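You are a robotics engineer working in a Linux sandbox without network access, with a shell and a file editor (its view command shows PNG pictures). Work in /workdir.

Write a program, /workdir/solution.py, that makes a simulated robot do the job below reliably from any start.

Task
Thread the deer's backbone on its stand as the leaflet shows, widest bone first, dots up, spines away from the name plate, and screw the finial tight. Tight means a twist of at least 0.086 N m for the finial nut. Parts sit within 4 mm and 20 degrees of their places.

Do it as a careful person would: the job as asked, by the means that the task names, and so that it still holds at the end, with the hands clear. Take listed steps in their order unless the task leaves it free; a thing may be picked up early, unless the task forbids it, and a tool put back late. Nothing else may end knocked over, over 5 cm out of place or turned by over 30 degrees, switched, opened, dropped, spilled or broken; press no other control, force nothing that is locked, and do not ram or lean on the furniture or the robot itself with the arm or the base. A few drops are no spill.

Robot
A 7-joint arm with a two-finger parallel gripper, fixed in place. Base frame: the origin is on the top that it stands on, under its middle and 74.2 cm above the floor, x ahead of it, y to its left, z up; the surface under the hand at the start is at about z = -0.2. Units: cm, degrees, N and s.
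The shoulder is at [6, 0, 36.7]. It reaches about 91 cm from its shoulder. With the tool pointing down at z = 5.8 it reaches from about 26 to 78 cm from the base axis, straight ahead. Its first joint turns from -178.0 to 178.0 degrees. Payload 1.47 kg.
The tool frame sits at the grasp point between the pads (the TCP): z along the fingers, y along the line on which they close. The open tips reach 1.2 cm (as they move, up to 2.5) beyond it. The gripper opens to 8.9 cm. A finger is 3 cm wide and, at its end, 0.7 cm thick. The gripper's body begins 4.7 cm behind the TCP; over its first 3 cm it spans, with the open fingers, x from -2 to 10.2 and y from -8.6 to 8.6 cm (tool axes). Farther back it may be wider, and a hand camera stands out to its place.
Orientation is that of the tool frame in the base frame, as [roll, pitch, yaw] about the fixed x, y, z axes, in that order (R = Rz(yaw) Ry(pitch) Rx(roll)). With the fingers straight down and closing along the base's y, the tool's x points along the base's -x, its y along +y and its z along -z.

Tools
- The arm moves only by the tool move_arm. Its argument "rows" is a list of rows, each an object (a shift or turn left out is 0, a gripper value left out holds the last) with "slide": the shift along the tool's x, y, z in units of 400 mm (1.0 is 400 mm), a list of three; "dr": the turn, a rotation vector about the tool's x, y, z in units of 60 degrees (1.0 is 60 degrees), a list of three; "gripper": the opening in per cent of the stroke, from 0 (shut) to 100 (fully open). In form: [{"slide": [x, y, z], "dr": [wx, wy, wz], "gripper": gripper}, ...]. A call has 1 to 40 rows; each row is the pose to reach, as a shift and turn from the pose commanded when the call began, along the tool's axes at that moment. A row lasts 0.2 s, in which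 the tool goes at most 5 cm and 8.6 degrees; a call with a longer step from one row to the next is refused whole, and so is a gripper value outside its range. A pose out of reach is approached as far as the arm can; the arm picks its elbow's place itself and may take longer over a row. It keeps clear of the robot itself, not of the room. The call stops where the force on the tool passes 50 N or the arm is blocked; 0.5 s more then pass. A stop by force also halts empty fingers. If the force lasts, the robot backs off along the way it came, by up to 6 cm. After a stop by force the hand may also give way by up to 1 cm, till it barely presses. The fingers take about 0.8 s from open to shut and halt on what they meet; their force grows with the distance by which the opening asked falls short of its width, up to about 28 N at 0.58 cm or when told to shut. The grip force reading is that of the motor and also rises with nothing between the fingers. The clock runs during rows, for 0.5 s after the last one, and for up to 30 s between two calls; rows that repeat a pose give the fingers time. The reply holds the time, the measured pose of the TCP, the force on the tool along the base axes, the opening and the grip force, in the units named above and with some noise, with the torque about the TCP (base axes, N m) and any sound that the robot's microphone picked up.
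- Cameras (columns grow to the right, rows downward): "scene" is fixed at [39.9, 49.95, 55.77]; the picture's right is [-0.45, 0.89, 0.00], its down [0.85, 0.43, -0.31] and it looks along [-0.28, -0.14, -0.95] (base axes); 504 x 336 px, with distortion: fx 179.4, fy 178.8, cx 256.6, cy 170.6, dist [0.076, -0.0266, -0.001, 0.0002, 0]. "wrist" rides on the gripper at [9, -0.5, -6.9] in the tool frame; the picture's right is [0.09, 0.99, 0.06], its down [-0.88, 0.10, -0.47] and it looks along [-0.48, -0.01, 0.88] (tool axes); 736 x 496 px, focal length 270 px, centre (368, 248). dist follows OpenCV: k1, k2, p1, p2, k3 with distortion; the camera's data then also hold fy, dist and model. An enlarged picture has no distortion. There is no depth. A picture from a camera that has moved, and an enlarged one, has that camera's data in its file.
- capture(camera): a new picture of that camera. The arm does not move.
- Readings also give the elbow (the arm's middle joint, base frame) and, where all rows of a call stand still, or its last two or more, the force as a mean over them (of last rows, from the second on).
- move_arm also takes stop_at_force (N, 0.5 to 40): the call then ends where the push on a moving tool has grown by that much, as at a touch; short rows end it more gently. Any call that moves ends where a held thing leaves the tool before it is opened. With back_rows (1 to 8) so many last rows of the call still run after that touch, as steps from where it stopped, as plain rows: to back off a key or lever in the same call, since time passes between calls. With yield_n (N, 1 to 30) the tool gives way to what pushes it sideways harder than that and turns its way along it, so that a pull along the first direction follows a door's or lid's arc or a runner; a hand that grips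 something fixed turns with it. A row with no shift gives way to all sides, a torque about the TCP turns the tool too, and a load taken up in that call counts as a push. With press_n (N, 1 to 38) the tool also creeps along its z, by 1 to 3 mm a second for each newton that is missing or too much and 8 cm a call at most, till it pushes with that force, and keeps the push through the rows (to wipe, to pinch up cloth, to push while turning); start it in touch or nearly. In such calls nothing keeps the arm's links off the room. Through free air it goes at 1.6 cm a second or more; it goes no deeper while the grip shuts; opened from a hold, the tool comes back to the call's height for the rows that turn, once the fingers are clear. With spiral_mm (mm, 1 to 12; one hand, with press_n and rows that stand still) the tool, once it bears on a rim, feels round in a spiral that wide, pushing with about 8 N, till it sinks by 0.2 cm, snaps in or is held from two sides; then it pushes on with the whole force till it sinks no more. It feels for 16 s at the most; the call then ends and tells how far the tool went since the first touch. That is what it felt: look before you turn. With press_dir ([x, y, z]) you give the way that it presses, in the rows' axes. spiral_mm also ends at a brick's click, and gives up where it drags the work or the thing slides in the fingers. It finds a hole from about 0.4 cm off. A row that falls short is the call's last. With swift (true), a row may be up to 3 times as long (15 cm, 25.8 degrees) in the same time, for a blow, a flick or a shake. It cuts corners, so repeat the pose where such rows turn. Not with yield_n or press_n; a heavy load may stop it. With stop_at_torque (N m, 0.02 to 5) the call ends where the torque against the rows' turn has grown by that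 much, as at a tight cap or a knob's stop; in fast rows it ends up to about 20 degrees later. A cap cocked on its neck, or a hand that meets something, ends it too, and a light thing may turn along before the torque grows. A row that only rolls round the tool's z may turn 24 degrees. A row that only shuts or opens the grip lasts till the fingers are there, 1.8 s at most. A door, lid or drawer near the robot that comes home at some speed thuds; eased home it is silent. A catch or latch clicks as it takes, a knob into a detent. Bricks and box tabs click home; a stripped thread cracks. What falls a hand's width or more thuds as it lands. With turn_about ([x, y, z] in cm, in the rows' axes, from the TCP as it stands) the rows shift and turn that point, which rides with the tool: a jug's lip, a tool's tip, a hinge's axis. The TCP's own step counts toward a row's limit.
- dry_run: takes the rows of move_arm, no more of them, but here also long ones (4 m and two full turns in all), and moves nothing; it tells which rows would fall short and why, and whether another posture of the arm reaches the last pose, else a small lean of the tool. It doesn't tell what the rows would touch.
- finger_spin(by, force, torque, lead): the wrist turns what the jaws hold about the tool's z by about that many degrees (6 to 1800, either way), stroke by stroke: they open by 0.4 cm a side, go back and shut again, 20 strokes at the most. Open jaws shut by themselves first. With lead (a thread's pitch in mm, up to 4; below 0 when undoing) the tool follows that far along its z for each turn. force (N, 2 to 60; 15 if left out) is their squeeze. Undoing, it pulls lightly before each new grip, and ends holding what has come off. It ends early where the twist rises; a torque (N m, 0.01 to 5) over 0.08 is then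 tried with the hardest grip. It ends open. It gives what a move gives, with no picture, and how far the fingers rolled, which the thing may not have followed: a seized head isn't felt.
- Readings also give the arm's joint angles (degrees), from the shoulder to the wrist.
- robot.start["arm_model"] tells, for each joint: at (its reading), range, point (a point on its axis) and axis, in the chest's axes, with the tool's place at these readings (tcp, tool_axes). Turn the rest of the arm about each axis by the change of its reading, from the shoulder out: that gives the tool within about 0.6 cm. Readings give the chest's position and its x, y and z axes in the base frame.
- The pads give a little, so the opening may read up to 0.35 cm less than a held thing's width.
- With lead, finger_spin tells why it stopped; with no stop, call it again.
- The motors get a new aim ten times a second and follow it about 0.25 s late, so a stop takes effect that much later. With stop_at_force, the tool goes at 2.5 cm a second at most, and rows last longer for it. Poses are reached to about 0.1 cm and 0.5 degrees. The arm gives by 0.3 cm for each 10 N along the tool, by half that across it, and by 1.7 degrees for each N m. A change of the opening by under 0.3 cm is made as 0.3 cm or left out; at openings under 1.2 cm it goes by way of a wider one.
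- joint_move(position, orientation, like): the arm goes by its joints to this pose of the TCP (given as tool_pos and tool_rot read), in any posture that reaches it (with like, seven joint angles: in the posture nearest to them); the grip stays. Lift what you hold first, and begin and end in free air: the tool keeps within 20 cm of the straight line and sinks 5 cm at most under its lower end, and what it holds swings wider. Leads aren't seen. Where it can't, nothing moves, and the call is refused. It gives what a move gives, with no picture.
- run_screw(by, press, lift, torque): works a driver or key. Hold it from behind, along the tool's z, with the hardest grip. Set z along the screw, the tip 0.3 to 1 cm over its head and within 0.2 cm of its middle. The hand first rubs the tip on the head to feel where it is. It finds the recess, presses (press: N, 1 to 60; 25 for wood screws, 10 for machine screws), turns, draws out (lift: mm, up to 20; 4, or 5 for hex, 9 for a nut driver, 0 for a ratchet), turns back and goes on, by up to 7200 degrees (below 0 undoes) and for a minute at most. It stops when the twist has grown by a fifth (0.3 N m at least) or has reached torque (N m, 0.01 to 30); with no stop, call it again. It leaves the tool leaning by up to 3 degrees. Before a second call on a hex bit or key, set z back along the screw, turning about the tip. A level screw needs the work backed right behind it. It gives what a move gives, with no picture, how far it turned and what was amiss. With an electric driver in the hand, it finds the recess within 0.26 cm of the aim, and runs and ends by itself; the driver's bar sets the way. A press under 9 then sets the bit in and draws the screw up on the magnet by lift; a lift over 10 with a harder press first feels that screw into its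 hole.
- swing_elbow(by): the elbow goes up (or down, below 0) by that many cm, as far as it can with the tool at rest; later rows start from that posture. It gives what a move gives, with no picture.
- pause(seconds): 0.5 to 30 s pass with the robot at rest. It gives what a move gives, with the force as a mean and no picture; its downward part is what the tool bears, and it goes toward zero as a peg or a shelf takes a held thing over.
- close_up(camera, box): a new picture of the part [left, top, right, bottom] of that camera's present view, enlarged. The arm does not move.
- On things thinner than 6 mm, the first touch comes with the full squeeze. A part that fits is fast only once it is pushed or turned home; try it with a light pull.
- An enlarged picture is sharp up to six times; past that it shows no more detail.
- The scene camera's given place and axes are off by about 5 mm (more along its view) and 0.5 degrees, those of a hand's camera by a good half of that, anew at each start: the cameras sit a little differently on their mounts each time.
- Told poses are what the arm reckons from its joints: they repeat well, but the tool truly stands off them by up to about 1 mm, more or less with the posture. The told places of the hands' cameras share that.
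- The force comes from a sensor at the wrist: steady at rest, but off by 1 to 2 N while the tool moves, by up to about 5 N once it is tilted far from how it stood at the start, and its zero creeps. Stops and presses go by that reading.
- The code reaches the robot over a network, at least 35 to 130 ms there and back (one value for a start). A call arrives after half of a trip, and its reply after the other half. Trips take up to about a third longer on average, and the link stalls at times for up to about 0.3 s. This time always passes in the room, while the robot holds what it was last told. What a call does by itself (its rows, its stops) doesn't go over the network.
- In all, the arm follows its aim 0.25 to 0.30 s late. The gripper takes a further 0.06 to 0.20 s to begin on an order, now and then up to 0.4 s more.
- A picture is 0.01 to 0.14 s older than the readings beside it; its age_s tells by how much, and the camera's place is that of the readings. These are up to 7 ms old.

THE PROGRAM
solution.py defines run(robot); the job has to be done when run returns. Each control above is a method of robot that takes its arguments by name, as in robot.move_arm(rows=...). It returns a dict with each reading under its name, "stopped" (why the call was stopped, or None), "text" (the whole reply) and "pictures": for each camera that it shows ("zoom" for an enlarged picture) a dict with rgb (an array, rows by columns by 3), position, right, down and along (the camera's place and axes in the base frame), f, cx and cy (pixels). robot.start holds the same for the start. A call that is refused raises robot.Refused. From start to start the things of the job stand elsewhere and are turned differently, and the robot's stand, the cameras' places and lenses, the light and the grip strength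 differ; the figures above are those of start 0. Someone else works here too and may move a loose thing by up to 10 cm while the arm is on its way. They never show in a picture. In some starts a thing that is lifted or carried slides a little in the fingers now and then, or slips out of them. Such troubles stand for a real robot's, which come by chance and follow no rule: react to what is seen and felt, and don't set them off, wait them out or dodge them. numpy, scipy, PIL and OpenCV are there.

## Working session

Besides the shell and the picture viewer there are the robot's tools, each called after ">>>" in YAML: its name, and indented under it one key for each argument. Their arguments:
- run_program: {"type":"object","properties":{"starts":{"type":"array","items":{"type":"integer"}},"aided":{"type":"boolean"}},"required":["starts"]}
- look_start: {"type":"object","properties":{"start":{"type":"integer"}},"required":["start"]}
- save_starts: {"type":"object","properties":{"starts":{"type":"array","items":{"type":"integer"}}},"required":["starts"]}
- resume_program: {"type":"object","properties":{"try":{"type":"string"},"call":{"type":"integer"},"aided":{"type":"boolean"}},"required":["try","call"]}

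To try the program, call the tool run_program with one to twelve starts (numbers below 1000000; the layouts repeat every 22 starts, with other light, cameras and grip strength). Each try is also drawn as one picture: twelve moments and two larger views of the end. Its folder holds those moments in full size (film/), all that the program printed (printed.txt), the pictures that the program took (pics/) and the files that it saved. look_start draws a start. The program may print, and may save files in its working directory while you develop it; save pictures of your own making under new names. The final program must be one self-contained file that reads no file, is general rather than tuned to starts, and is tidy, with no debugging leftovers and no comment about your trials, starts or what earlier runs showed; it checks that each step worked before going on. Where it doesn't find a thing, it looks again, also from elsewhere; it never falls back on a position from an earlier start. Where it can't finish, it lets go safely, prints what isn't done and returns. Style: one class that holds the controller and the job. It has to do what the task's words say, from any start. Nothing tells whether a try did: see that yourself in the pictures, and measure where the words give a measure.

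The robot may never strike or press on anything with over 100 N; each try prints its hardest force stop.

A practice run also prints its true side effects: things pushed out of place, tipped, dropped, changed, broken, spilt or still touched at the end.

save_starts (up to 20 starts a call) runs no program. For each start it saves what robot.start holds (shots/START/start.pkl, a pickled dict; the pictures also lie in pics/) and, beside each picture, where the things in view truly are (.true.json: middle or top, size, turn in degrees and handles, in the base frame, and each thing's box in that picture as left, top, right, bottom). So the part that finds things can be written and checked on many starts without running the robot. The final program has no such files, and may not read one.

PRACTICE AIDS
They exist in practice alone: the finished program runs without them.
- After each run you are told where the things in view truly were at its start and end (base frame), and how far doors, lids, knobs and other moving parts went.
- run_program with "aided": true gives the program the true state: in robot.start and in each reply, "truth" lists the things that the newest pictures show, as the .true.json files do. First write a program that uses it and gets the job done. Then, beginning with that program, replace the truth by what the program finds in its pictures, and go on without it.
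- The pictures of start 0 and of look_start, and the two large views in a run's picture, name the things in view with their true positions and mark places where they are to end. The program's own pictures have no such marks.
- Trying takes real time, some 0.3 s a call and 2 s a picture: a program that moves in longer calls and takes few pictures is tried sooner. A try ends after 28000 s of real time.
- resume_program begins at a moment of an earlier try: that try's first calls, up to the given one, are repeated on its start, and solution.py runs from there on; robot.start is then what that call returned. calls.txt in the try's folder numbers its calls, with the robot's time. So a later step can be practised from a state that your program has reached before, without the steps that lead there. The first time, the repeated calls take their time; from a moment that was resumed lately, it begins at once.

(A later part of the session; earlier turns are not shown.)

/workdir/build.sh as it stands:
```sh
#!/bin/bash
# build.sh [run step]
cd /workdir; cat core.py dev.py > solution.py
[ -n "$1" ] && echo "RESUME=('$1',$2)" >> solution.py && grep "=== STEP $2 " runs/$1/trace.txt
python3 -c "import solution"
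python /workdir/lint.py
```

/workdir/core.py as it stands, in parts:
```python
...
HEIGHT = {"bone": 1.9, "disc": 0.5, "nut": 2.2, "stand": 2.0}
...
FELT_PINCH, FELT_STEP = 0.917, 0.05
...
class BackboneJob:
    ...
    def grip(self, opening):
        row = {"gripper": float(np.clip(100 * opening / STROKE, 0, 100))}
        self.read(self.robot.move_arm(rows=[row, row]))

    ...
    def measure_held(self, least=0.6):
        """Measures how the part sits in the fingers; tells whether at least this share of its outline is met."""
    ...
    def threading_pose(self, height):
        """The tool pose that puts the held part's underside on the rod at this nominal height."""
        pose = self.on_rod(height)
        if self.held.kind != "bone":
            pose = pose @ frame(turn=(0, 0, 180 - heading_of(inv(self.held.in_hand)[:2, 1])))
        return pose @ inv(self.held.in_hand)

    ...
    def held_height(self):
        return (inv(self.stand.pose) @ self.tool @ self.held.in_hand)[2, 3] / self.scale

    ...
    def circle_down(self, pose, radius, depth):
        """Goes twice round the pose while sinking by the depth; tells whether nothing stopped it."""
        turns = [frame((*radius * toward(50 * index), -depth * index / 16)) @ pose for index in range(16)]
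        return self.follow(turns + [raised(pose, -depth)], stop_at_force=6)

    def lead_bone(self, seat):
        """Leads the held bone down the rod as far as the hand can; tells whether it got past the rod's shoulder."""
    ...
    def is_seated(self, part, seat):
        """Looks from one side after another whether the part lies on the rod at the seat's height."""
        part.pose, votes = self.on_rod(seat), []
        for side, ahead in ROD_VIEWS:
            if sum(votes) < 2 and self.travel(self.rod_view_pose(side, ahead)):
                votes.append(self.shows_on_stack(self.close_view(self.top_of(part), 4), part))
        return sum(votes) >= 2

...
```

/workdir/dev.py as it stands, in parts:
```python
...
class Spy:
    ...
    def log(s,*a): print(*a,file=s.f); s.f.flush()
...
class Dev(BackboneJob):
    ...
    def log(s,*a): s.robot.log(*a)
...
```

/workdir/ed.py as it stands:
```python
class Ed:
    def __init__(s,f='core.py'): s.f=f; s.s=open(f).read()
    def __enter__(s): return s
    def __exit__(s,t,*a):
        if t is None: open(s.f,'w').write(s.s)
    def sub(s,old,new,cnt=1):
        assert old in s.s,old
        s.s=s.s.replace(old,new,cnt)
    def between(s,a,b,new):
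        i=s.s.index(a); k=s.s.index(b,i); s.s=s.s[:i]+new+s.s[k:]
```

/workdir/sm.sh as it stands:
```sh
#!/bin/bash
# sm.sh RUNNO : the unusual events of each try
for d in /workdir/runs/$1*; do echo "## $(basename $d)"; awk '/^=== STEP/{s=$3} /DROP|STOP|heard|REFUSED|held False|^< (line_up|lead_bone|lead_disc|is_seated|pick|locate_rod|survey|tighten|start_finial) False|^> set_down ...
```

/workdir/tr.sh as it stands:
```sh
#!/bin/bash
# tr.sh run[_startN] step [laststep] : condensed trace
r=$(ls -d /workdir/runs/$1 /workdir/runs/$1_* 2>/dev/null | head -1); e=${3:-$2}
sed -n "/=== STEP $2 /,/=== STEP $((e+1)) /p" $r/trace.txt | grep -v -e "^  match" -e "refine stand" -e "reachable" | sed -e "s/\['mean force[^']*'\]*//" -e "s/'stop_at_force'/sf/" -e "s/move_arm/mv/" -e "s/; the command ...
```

>>> run_program:
  starts: [154,145,151,140]
  aided: true

```text
start 154: the program ran to its end; ended at 338 s after 291 calls; force stops 0; side effects: none; picture: runs/040_start154/film.png
truly, at the start (base frame, cm): red-dotted vertebra middle [44.9, 51.7, 0.7], turned 103.0 degrees; felt disc middle [41.6, 18.4, 1.7], turned -94.0 degrees; orange-dotted vertebra middle [17.4, 18.4, 0.7], turned -139.0 degrees; felt disc middle [41.3, 13.3, 1.7], turned -94.0 degrees; yellow-dotted vertebra middle [28.0, 25.6, 0.7], turned -70.0 degrees; felt disc middle [40.9, 8.3, 1.7], turned -94.0 degrees; green-dotted vertebra middle [28.7, 67.4, 0.7], turned 40.0 degrees; felt disc middle [40.6, 3.2, 1.7], turned -94.0 degrees; blue-dotted vertebra middle [45.5, 69.1, 0.7], turned -92.0 degrees; felt disc middle [40.3, -1.8, 1.7], turned -94.0 degrees; purple-dotted vertebra middle [23.1, 40.0, 0.7], turned 37.0 degrees; finial nut middle [34.3, 50.9, 0.8], turned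 -45.0 degrees; backbone stand middle [34.9, 35.7, 8.5], turned -103.0 degrees
truly, at the end (base frame, cm): red-dotted vertebra middle [44.9, 51.7, 0.7], turned 103.0 degrees; felt disc middle [41.8, 18.4, 1.7], turned -94.0 degrees; orange-dotted vertebra middle [17.4, 18.4, 0.7], turned -139.0 degrees; felt disc middle [41.4, 13.2, 1.6], turned -94.0 degrees; yellow-dotted vertebra middle [28.0, 25.6, 0.7], turned -70.0 degrees; felt disc middle [40.9, 8.3, 1.7], turned -94.0 degrees; green-dotted vertebra middle [28.7, 67.4, 0.7], turned 40.0 degrees; felt disc middle [40.7, 3.2, 1.7], turned -94.0 degrees; blue-dotted vertebra middle [45.5, 69.1, 0.7], turned -92.0 degrees; felt disc middle [40.3, -1.8, 1.7], turned -94.0 degrees; purple-dotted vertebra middle [23.1, 40.0, 0.7], turned 37.0 degrees; finial nut middle [34.3, 50.9, 0.8], turned -45.0 degrees; disc board middle [40.9, 8.3, 1.0], turned -94.0 degrees; backbone stand middle [34.9, 35.7, 8.5], turned -103.0 degrees; backbone leaflet middle [62.2, 31.4, 13.3], turned -102.0 degrees
2 0 0.07 no pick [0.05 0.  ] [-0.05]
3 0 0.035 no pick [0.03 0.  ] [-0.05]
4 0 c 0.0 w-0.01 d0.81 0.02 0.05 2.21 -0 -1 True 0.02 0.04 2.21 -0 -1
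5 0 c -0.035 w-0.01 d0.88 0.01 0.04 2.21 0 0 True -0.01 0.04 2.24 1 0
6 1 0.07 no pick [0.03 0.  ] [-0.05]
7 1 c 0.035 w-0.01 d0.96 -0.01 0.04 2.25 0 0 True -0.04 0.04 2.28 1 1
8 1 c 0.0 w-0.01 d0.97 -0.04 0.04 2.22 0 -0 True -0.06 0.05 2.26 -1 -1
9 1 c -0.035 w-0.01 d0.85 -0.00 0.04 2.24 0 0 True -0.03 0.04 2.26 0 0
10 3 0.07 no pick [0.08 0.  ] [-0.05]
11 3 c 0.035 w-0.01 d0.99 -0.04 0.04 2.21 -0 -0 True -0.10 0.05 2.26 -1 -2
12 3 c 0.0 w-0.01 d0.96 -0.03 0.04 2.42 -0 -1 True -0.11 0.06 2.54 -0 -4
13 3 c -0.035 w-0.01 d0.79 -0.06 0.04 2.26 -0 -0 True -0.11 0.04 2.27 -0 -1
real 412 s

start 145: the program ran to its end; ended at 292 s after 254 calls; force stops 0; side effects: none; picture: runs/040_start145/film.png
truly, at the start (base frame, cm): red-dotted vertebra middle [23.9, 19.8, 0.1], turned -166.0 degrees; felt disc middle [70.6, -14.7, 1.1], turned -67.0 degrees; orange-dotted vertebra middle [59.0, -43.6, 0.1], turned -160.0 degrees; felt disc middle [72.5, -19.2, 1.1], turned -67.0 degrees; yellow-dotted vertebra middle [19.6, 1.2, 0.1], turned -14.0 degrees; felt disc middle [74.4, -23.8, 1.1], turned -67.0 degrees; green-dotted vertebra middle [35.9, -17.4, 0.1], turned 50.0 degrees; felt disc middle [76.3, -28.3, 1.1], turned -67.0 degrees; blue-dotted vertebra middle [55.5, -23.5, 0.1], turned 63.0 degrees; felt disc middle [78.2, -32.8, 1.1], turned -67.0 degrees; purple-dotted vertebra middle [36.0, -1.8, 0.1], turned 113.0 degrees; finial nut middle [63.0, -14.1, 0.3], turned -99.0 degrees; backbone leaflet middle [60.1, 18.5, 12.7], turned -40.0 degrees; backbone stand middle [47.3, -10.2, 7.7], turned -34.0 degrees
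truly, at the end (base frame, cm): red-dotted vertebra middle [23.9, 19.8, 0.1], turned -166.0 degrees; felt disc middle [70.6, -14.7, 1.1], turned -67.0 degrees; orange-dotted vertebra middle [59.0, -43.6, 0.1], turned -160.0 degrees; felt disc middle [73.2, -18.5, 1.3], turned -46.0 degrees; yellow-dotted vertebra middle [19.6, 1.2, 0.1], turned -14.0 degrees; felt disc middle [74.4, -23.8, 1.1], turned -67.0 degrees; green-dotted vertebra middle [35.9, -17.4, 0.1], turned 50.0 degrees; felt disc middle [76.2, -28.4, 1.1], turned -66.0 degrees; blue-dotted vertebra middle [55.5, -23.5, 0.1], turned 63.0 degrees; felt disc middle [78.7, -31.9, 1.3], turned -43.0 degrees; purple-dotted vertebra middle [36.0, -1.8, 0.1], turned 113.0 degrees; finial nut middle [63.0, -14.1, 0.3], turned -99.0 degrees; disc board middle [74.4, -23.8, 0.5], turned -67.0 degrees; backbone stand middle [47.3, -10.2, 7.7], turned -34.0 degrees; backbone leaflet middle [60.1, 18.5, 12.7], turned -40.0 degrees
2 0 0.07 no pick [0.05 0.  ] [-0.05]
3 0 0.035 no pick [0.05 0.  ] []
4 0 0.0 no pick [0.01 0.  ] [-0.05]
5 0 c -0.035 w-0.02 d0.53 -0.29 0.06 2.36 17 0 True -0.26 0.05 2.29 16 1
6 1 0.07 no pick [0.12 0.  ] [-0.05]
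7 1 c 0.035 w-0.02 d0.75 -0.35 0.05 2.32 17 1 True -0.35 0.04 2.28 17 2
8 1 c 0.0 w0.01 d0.66 -0.31 0.05 2.33 18 -0 True -0.28 0.05 2.33 17 2
9 1 c -0.035 w0.01 d0.76 -0.35 0.05 2.31 17 1 True -0.32 0.05 2.25 16 2
10 3 0.07 no pick [0.05 0.  ] [-0.05]
11 3 0.035 no pick [0.02 0.  ] [-0.05]
12 3 0.0 no pick [0.07 0.  ] [-0.05]
13 3 -0.035 no pick [0.07 0.  ] []
real 361 s

start 151: the program ran to its end; ended at 317 s after 261 calls; force stops 0; side effects: none; picture: runs/040_start151/film.png
truly, at the start (base frame, cm): red-dotted vertebra middle [36.4, -14.9, 0.1], turned -173.0 degrees; orange-dotted vertebra middle [19.8, 11.9, 0.1], turned 133.0 degrees; felt disc middle [69.5, -15.3, 1.1], turned -48.0 degrees; yellow-dotted vertebra middle [55.6, -19.2, 0.1], turned -14.0 degrees; felt disc middle [72.7, -19.0, 1.1], turned -48.0 degrees; green-dotted vertebra middle [25.3, 26.1, 0.1], turned 3.0 degrees; felt disc middle [76.0, -22.6, 1.1], turned -48.0 degrees; blue-dotted vertebra middle [39.0, 8.3, 0.1], turned -161.0 degrees; felt disc middle [79.3, -26.3, 1.1], turned -48.0 degrees; purple-dotted vertebra middle [32.0, -7.7, 0.1], turned 12.0 degrees; finial nut middle [56.0, -0.5, 0.2], turned 5.0 degrees
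truly, at the end (base frame, cm): red-dotted vertebra middle [36.4, -14.9, 0.1], turned -173.0 degrees; felt disc middle [66.2, -11.5, 1.1], turned -49.0 degrees; orange-dotted vertebra middle [19.8, 11.9, 0.1], turned 133.0 degrees; felt disc middle [69.2, -16.0, 1.3], turned -30.0 degrees; yellow-dotted vertebra middle [55.6, -19.2, 0.1], turned -14.0 degrees; felt disc middle [72.8, -18.9, 1.1], turned -49.0 degrees; green-dotted vertebra middle [25.3, 26.1, 0.1], turned 3.0 degrees; felt disc middle [76.1, -22.6, 1.1], turned -48.0 degrees; blue-dotted vertebra middle [39.0, 8.3, 0.1], turned -161.0 degrees; purple-dotted vertebra middle [32.0, -7.7, 0.1], turned 12.0 degrees; finial nut middle [56.0, -0.5, 0.2], turned 5.0 degrees; disc board middle [72.8, -18.9, 0.4], turned -49.0 degrees; backbone stand middle [45.1, -3.2, 7.7], turned -41.0 degrees; backbone leaflet middle [59.3, 19.3, 11.9], turned -39.0 degrees
2 0 0.07 no pick [0.1 0. ] [-0.05]
3 0 0.035 no pick [0.02 0.  ] [-0.05]
4 0 c 0.0 w-0.03 d0.55 -0.47 -0.02 2.29 17 1 True -0.48 -0.03 2.26 16 2
5 0 c -0.035 w-0.03 d0.55 -0.41 -0.01 2.30 18 0 True -0.42 -0.01 2.26 18 -0
6 1 0.07 no pick [0.05 0.  ] [-0.05]
7 1 c 0.035 w-0.03 d0.90 -0.08 -0.02 2.32 10 0 True -0.10 -0.03 2.31 9 2
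8 1 c 0.0 w-0.03 d0.93 -0.05 -0.01 2.28 10 0 True -0.03 -0.02 2.28 9 1
9 1 c -0.035 w-0.03 d0.92 -0.07 -0.01 2.42 9 0 True -0.06 -0.02 2.44 9 2
10 3 0.07 no pick [0.11 0.  ] [-0.05]
11 3 0.035 no pick [0.06 0.  ] [-0.05]
12 3 0.0 no pick [0.01 0.  ] [-0.05]
13 3 -0.035 no pick [0.01 0.  ] []
real 365 s

start 140: the program ran to its end; ended at 319 s after 267 calls; force stops 0; side effects: none; picture: runs/040_start140/film.png
truly, at the start (base frame, cm): red-dotted vertebra middle [34.7, -13.1, 0.0], turned -8.0 degrees; felt disc middle [65.9, -10.1, 1.0], turned -30.0 degrees; orange-dotted vertebra middle [32.7, 12.0, 0.0], turned 0.0 degrees; felt disc middle [70.3, -12.7, 1.0], turned -30.0 degrees; yellow-dotted vertebra middle [62.4, -21.3, 0.0], turned -31.0 degrees; felt disc middle [74.7, -15.2, 1.0], turned -30.0 degrees; green-dotted vertebra middle [46.9, 12.7, 0.0], turned -84.0 degrees; felt disc middle [79.1, -17.7, 1.0], turned -30.0 degrees; blue-dotted vertebra middle [59.9, 0.9, 0.0], turned 108.0 degrees; felt disc middle [83.5, -20.2, 1.0], turned -30.0 degrees; purple-dotted vertebra middle [52.8, -27.0, 0.0], turned 71.0 degrees; finial nut middle [56.3, -15.6, 0.2], turned 96.0 degrees; backbone stand middle [49.3, -6.9, 7.9], turned 7.0 degrees
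truly, at the end (base frame, cm): red-dotted vertebra middle [34.7, -13.1, 0.0], turned -8.0 degrees; felt disc middle [65.9, -10.1, 1.0], turned -30.0 degrees; orange-dotted vertebra middle [32.7, 12.0, 0.0], turned 0.0 degrees; felt disc middle [70.1, -13.8, 1.2], turned -7.0 degrees; yellow-dotted vertebra middle [62.4, -21.3, 0.0], turned -31.0 degrees; felt disc middle [74.8, -14.8, 1.5], turned -24.0 degrees; green-dotted vertebra middle [46.9, 12.7, 0.0], turned -84.0 degrees; felt disc middle [32.9, 3.0, -0.6], turned -119.0 degrees; blue-dotted vertebra middle [59.9, 0.9, 0.0], turned 108.0 degrees; felt disc middle [83.5, -20.2, 1.0], turned -29.0 degrees; purple-dotted vertebra middle [52.8, -27.0, 0.0], turned 71.0 degrees; finial nut middle [56.3, -15.6, 0.2], turned 96.0 degrees; disc board middle [74.7, -15.2, 0.4], turned -30.0 degrees; backbone stand middle [49.3, -6.9, 7.9], turned 7.0 degrees; backbone leaflet middle [71.9, 14.3, 12.7], turned -40.0 degrees
2 0 0.07 no pick [0.03 0.  ] [-0.05]
3 0 c 0.035 w0.02 d0.58 -0.65 -0.01 2.30 24 0 True -0.63 -0.02 2.29 24 2
4 0 c 0.0 w0.02 d0.54 -0.57 -0.01 2.22 25 0 True -0.54 -0.02 2.20 24 2
5 0 c -0.035 w0.02 d0.46 -0.64 -0.01 2.39 24 0 True -0.64 -0.02 2.44 23 1
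6 1 0.07 no pick [0.03 0.  ] [-0.05]
7 1 0.035 no pick [0.05 0.  ] [-0.05]
8 1 c 0.0 w0.06 d1.19 0.01 -0.01 2.39 10 -0 False 0.01 -0.01 2.39 10 -0
9 1 -0.035 no pick [1.19 0.  ] []
10 3 0.07 no pick [0.01 0.  ] [-0.05]
11 3 0.035 no pick [0.01 0.  ] []
12 3 0.0 no pick [0.15 0.  ] [-0.05]
13 3 c -0.035 w0.02 d1.15 0.07 -0.02 2.18 -0 0 True 0.09 -0.02 2.13 -0 0
real 362 s
```

```bash
cd /workdir && python - <<'E'
from ed import Ed
with Ed() as e:
    e.sub("FELT_PINCH, FELT_STEP = 0.917, 0.05","FELT_PINCH = 0.9")
    e.sub("self.grip(felt * (FELT_PINCH * way.grip.width + sum(self.easings)))","self.grip(felt * (FELT_PINCH * way.grip.width + 0.1 * (not part.on_peg) + sum(self.easings)))")
    e.sub('''        lightest = self.easings[-1:] == [-FELT_STEP]
        well = not clamped and self.measure_held(0.6 if lightest else 0.75)
''','''        tried_both_ways = len(set(self.easings)) > 1
        well = not clamped and self.measure_held(0.6 if tried_both_ways else 0.75)
''')
    e.sub("self.easings.append(-FELT_STEP if stayed else FELT_STEP)","self.easings.append(-0.07 if stayed else 0.04)")
    e.sub("        self.dbg = abs(np.log(after / before)).max(), clamped\n","")
    e.sub('''                if not self.is_seated(part, seat):
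                    continue
            self.stand.load''','''                if not self.is_seated(part, seat):
                    if kind == "disc" and not self.is_seated(self.stand.top, seat - HEIGHT["bone"]):
                        raise RuntimeError("it lies askew on the stack")
                    continue
            self.stand.top = part
            self.stand.load''')
E
./build.sh; N=30 ./sm.sh 038 | grep -v -e "set_down 0" -e "finger_spin" -e "^: > survey" -e "^13:.*row [12][0-9]: force" | awk '/start144|start154/{skip=1;next} /^##/{skip=0} !skip' | cut -c1-150
```

```text
## 038_start145
2:  #80 t74.2 joint_move [43.69, 4.71, 18.19] F [-0.4, -0.9, 0.8] Tz 0.0 w 0.0 22.7 q [ 7 -2 0 147 0 35 72] STOP the held thing left the tool
2: < line_up False
2: held False ([4.366, 0.007, 2.798], 'axis', array([ 0. , -0.2]))
2: > survey [43.45 4.86]
6:  #221 t288.2 move_arm 21 {'stop_at_force': 3} [40.42, -35.03, 2.34] F [-0.4, -0.9, -0.1] Tz 0.05 w 5.63 27.1 STOP stopped in row 21: force
6:  #232 t304.7 move_arm 5 [42.81, -36.95, 3.78] F [-0.1, 0.0, -0.3] Tz 0.0 w 0.0 22.4 STOP stopped in row 1: the held thing left the tool
6: < pick False
8:  #303 t404.5 move_arm 5 [33.42, -15.37, 6.94] F [0.1, 0.2, -0.1] Tz 0.0 w 0.0 21.8 STOP stopped in row 5: the held thing left the tool
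      2 8: < pick False
8: > survey [ 33.52 -15.43]
11: held False ([-0.654, 0.019, 2.225], 'axis', array([24.77, 0.32]))
11: < line_up False
## 038_start146
      2 4: < pick False
4: > survey [ 19.91 -17.57]
6:  #233 t294.1 move_arm 22 {'stop_at_force': 3} [46.24, -0.37, 18.0] F [0.1, -0.2, 0.7] Tz 0.03 w 0.35 25.1 STOP stopped in row 19: force
13:  #442 t564.1 move_arm 26 {'stop_at_force': 3} [43.66, 3.05, 19.16] F [-0.5, 0.3, 0.3] Tz 0.02 w 2.32 28.3 STOP stopped in row 9: force
## 038_start147
12:  #368 t491.2 move_arm 7 [33.16, -22.22, 3.2] F [-0.3, 0.0, -0.3] Tz 0.0 w 0.0 21.4 STOP stopped in row 7: the held thing left the tool
12: < pick False
## 038_start148
2:  #93 t100.1 move_arm 22 {'stop_at_force': 3} [56.01, -30.65, 18.77] F [-0.7, 0.2, -0.2] Tz 0.02 w 0.4 25.8 STOP stopped in row 20: force
2:  #94 t103.9 move_arm 18 {'stop_at_force': 6} [56.0, -30.59, 18.64] F [-1.4, 0.3, 0.2] Tz 0.02 w 0.4 26.3 STOP stopped in row 15: force
2:  #95 t105.6 move_arm 7 {'stop_at_force': 4} [56.01, -30.64, 18.4] F [-0.8, 0.2, -0.3] Tz 0.02 w 0.4 26.0 STOP stopped in row 6: force
2: < lead_bone False
2:  #108 t118.6 move_arm 22 {'stop_at_force': 3} [55.99, -30.61, 18.79] F [-0.7, 0.0, -0.3] Tz 0.01 w 0.4 26.1 STOP stopped in row 20: force
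4:  #168 t205.4 move_arm 22 {'stop_at_force': 3} [56.02, -30.66, 18.82] F [-0.6, -0.1, -0.1] Tz 0.0 w 0.4 24.6 STOP stopped in row 20: force
6:  #242 t315.8 move_arm 22 {'stop_at_force': 3} [56.04, -30.67, 18.77] F [-0.3, -0.2, -0.1] Tz -0.02 w 0.4 25.2 STOP stopped in row 21: force
8:  REFUSED joint_move it found no way there; nothing moved
10:  #375 t524.7 move_arm 22 {'stop_at_force': 3} [56.09, -30.64, 18.95] F [-0.3, -0.6, 0.2] Tz -0.03 w 0.4 25.8 STOP stopped in row 19: force
13:  #467 t647.9 move_arm 2 {'press_n': 8, 'spiral_mm': 3} [55.15, -26.33, 19.54] F [-0.2, -1.0, 0.3] Tz -0.04 w 2.44 28.2 STOP stopped in row 2: it s
## 038_start149
: < survey False
6: < pick False
12:  #479 t551.0 joint_move [42.87, 54.32, 14.44] F [1.3, 1.8, 0.1] Tz -0.02 w 0.0 17.7 q [56 48 0 76 0 55 -4] STOP the held thing left the tool
12: < line_up False
12: held False ([4.292, 0.059, 2.798], 'axis', array([-0.1, -0.1]))
12: > survey [42.87 54.51]
## 038_start150
10:  #318 t430.3 move_arm 21 {'stop_at_force': 3} [38.86, 34.15, 2.88] F [0.0, 0.1, 0.5] Tz -0.03 w 0.36 23.9 STOP stopped in row 21: force
## 038_start151
      2 10: < pick False
10: > survey [38.64 9.25]
10:  #344 t470.1 move_arm 4 [35.86, 10.43, 7.02] F [-0.1, 0.1, -0.1] Tz 0.01 w 0.0 19.8 STOP stopped in row 4: the held thing left the tool
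      2 10: < pick False
10: > survey [35.86 10.43]
## 038_start152
4:  REFUSED joint_move it found no way there; nothing moved
## 038_start153
2:  #120 t119.2 move_arm 7 [58.85, -29.98, 3.86] F [-0.1, 0.0, -0.2] Tz 0.0 w 0.0 20.9 STOP stopped in row 7: the held thing left the tool
2: < pick False
4: < pick False
4: > survey [27.98 9.32]
## 038_start155
4:  #151 t171.6 move_arm 22 {'stop_at_force': 3} [48.5, -9.9, 18.16] F [-0.1, 0.2, 0.4] Tz 0.0 w 0.41 23.5 STOP stopped in row 19: force
8:  #276 t369.9 move_arm 21 {'stop_at_force': 3} [35.64, 33.01, 2.02] F [-0.1, 0.6, 0.6] Tz 0.01 w 0.41 23.6 STOP stopped in row 21: force
8:  #299 t402.0 move_arm 22 {'stop_at_force': 3} [48.56, -9.9, 18.16] F [-0.5, 0.5, 0.8] Tz 0.0 w 0.41 23.9 STOP stopped in row 18: force
11: < is_seated False
11: > shake_down disc0 [ 45.36 -13.01 13.24] yaw -44.6 tilt 0.0 [ 45.6 -12.76 16.79] yaw -134.9 tilt 171.2
13:  #489 t669.4 move_arm 27 {'stop_at_force': 3} [45.44, -13.01, 19.4] F [-0.7, -0.2, 1.1] Tz 0.01 w 2.41 26.8 STOP stopped in row 9: force
```

```bash
cd /workdir && grep "^adjust" runs/038_start14[5-9]/trace.txt | cut -c1-160; W=150 ./tr.sh 038_start148 2 | sed -n '/> line_up/,$p' | grep -v -e check_stand -e "^> " | head -50; W=220 ./tr.sh 038_start148 13 | grep -A4 "< line_up"
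```

```text
runs/038_start145/trace.txt:adjust True 5 mount [0.11 0.03 0.29] [-0.01  0.19  0.37] scale 0.9436 table -0.828
runs/038_start146/trace.txt:adjust True 6 mount [-0.09 -0.15 -0.48] [-0.08  0.08 -0.01] scale 0.9243 table -0.389
runs/038_start147/trace.txt:adjust True 7 mount [ 0.01 -0.33 -0.34] [-0.08 -0.15 -0.01] scale 0.9858 table -0.944
runs/038_start148/trace.txt:adjust True 6 mount [0.14 0.15 0.01] [ 0.2   0.15 -0.25] scale 0.9691 table -0.198
runs/038_start149/trace.txt:adjust True 6 mount [-0.2  -0.14  0.04] [0.1  0.31 0.38] scale 0.9373 table -0.125
   #82 t88.3 joint_move   [58.33, -3.82, 14.0] F [0.1, 0.2, 0.2] Tz -0.02 w 0.4 25.5 q [ -19   27   15  116  -10   39 -167]  
   #83 t89.8 joint_move   [60.52, -30.38, 24.71] F [-0.3, 0.3, 0.1] Tz -0.02 w 0.4 26.2 q [ -28   34   -1   83    0   63 -130]  
< inspect stand0 [ 55.14 -26.23  -0.2 ] yaw 11.3 (1.0s)
  refine tip pic[46] q0.84 [ 55.11 -26.31  -0.2 ] yaw -168.7 d [-0.  0.  0.]
   #86 t91.8 mv 5  [51.67, -31.99, 24.75] F [-0.1, 0.2, 0.1] Tz -0.02 w 0.4 26.1  
  refine tip pic[47] q0.86 [ 55.16 -26.3   -0.2 ] yaw -168.7 d [-0.  0.  0.]
< locate_rod True (3.4s)
  refine bone pic[48] q0.93 [ 50.81 -27.64  22.  ] yaw -168.8 tilt 0.9 d [-0.08 -0.   -0.03]
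held True ([4.428, -0.053, 2.809], 'axis', array([-0.29, -0.07]))
   #89 t93.3 mv 3  [56.09, -30.54, 22.99] F [-0.1, -0.1, 0.1] Tz -0.01 w 0.4 25.5  
   #90 t94.3 mv 2  [56.01, -30.61, 20.7] F [-0.1, 0.2, 0.0] Tz -0.01 w 0.4 25.5  
  refine bone pic[49] q0.91 [ 55.15 -26.29  17.86] yaw -168.6 tilt 0.7 d [ 0.   -0.01 -0.  ]
held True ([4.423, -0.051, 2.812], 'axis', array([-0.2 , -0.17]))
   #92 t95.5 mv 2  [56.03, -30.63, 20.46] F [0.0, 0.1, 0.0] Tz -0.02 w 0.4 25.1  
< line_up True (12.2s)
   #93 t100.1 mv 22 {sf: 3} [56.01, -30.65, 18.77] F [-0.7, 0.2, -0.2] Tz 0.02 w 0.4 25.8 STOP stopped in row 20: the force on the tool changed by as 
   #94 t103.9 mv 18 {sf: 6} [56.0, -30.59, 18.64] F [-1.4, 0.3, 0.2] Tz 0.02 w 0.4 26.3 STOP stopped in row 15: the force on the tool changed by as mu
   #95 t105.6 mv 7 {sf: 4} [56.01, -30.64, 18.4] F [-0.8, 0.2, -0.3] Tz 0.02 w 0.4 26.0 STOP stopped in row 6: the force on the tool changed by as muc
< lead_bone False (11.0s)
   #96 t107.0 mv 4  [56.03, -30.71, 22.86] F [-0.2, 0.0, 0.0] Tz -0.02 w 0.4 25.5  
  refine bone pic[50] q0.94 [ 55.18 -26.36  20.08] yaw -168.9 tilt 0.2 d [-0.01  0.    0.01]
held True ([4.43, -0.063, 2.802], 'axis', array([-0.26,  0.05]))
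< fetch None (0.8s)
   #98 t108.3 joint_move   [60.59, -30.25, 24.81] F [0.0, 0.3, 0.3] Tz -0.02 w 0.4 25.9 q [ -29   34    0   83    0   63 -130]  
< inspect stand0 [ 55.12 -26.26  -0.2 ] yaw 11.4 (0.8s)
  refine tip pic[52] q0.81 [ 55.13 -26.26  -0.12] yaw -168.6 d [-0.01 -0.    0.  ]
   #101 t110.2 mv 5  [51.67, -32.07, 24.79] F [0.0, -0.1, 0.2] Tz -0.02 w 0.4 25.8  
  refine tip pic[53] q0.73 [ 55.13 -26.28  -0.12] yaw -168.6 d [0. 0. 0.]
< locate_rod True (4.2s)
  refine bone pic[54] q0.91 [ 50.79 -27.69  22.  ] yaw -168.4 tilt 0.7 d [ 0.01  0.01 -0.  ]
held True ([4.436, -0.056, 2.803], 'axis', array([-0.44, -0.06]))
   #104 t111.7 mv 3  [56.06, -30.59, 23.06] F [0.1, -0.2, 0.3] Tz -0.02 w 0.4 25.7  
   #105 t112.8 mv 2  [56.05, -30.57, 20.62] F [-0.3, -0.1, 0.2] Tz -0.02 w 0.4 25.5  
  refine bone pic[55] q0.91 [ 55.17 -26.24  17.84] yaw -168.4 tilt 0.7 d [ 0. -0.  0.]
held True ([4.432, -0.052, 2.802], 'axis', array([-0.33, -0.2 ]))
   #107 t113.9 mv 2  [56.06, -30.59, 20.38] F [-0.3, -0.2, 0.3] Tz -0.02 w 0.4 25.3  
< line_up True (11.6s)
   #108 t118.6 mv 22 {sf: 3} [55.99, -30.61, 18.79] F [-0.7, 0.0, -0.3] Tz 0.01 w 0.4 26.1 STOP stopped in row 20: the force on the tool changed by as
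   #109 t122.8 mv 18 {sf: 6} [56.07, -30.6, 18.53] F [-3.7, -0.1, 1.2] Tz 0.13 w 0.4 25.8  
   #110 t124.5 mv 5 {sf: 4} [56.07, -30.6, 18.2] F [-2.6, -1.2, 1.1] Tz 0.1 w 0.4 25.5  
< lowest_height 4.699999999999999 (0.0s)
   #111 t130.9 mv 29 {sf: 5} [56.04, -30.58, 7.31] F [-1.1, -0.7, 0.6] Tz 0.03 w 0.4 25.9  
< lead_bone True (19.3s)
   #112 t132.3 mv 2  [56.11, -30.59, 7.31] F [-0.1, 0.0, 0.4] Tz -0.01 w 2.2 0.1  
   #113 t135.4 mv 12  [56.11, -30.56, 22.85] F [-0.1, -0.2, 0.4] Tz -0.02 w 2.2 0.0  
   #114 t136.5 joint_move   [60.59, -30.26, 24.83] F [0.0, 0.0, 0.2] Tz -0.02 w 2.2 0.1 q [ -29   34    0   83    0   63 -130]  
  refine bone pic[56] q0.81 [ 55.15 -26.23   2.78] yaw -168.2 d [0.02 0.03 0.  ]
   #116 t138.7 joint_move   [51.73, -32.05, 24.77] F [0.2, 0.0, 0.3] Tz -0.02 w 2.2 0.0 q [ -34   21   -1  103    1   56 -137]  
  refine bone pic[57] q0.81 [ 55.14 -26.2    2.78] yaw -168.3 d [ 0.02 -0.    0.  ]
< is_seated True (3.9s)
< line_up True (13.8s)
   #466 t645.2 mv 26 {sf: 3} [55.21, -26.35, 20.07] F [-1.3, -0.6, -0.2] Tz -0.04 w 2.44 27.6 STOP stopped in row 12: the force on the tool changed by as much as was asked
   #467 t647.9 mv 2 {'press_n': 8, 'spiral_mm': 3} [55.15, -26.33, 19.54] F [-0.2, -1.0, 0.3] Tz -0.04 w 2.44 28.2 STOP stopped in row 2: it sank and bears again, or is held from two sides
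< start_finial True (59.9s)
> tighten
```

```bash
cd /workdir && python - <<'E'
from ed import Ed
with Ed() as e:
    e.sub("def lead_bone(self, seat):","def lead_bone(self, seat, attempt):")
    e.sub("self.circle_down(self.threading_pose(self.held_height()), 0.07, 0.35)","self.circle_down(self.threading_pose(self.held_height()), 0.07 + 0.01 * attempt, 0.35)")
    e.sub("self.lead_bone(seat) if","self.lead_bone(seat, attempt) if")
E
./build.sh; cp core.py keep/core_v11.py; df -h /workdir | tail -1
```

```text
/dev/vda        252G   13G   69G  16% /
```

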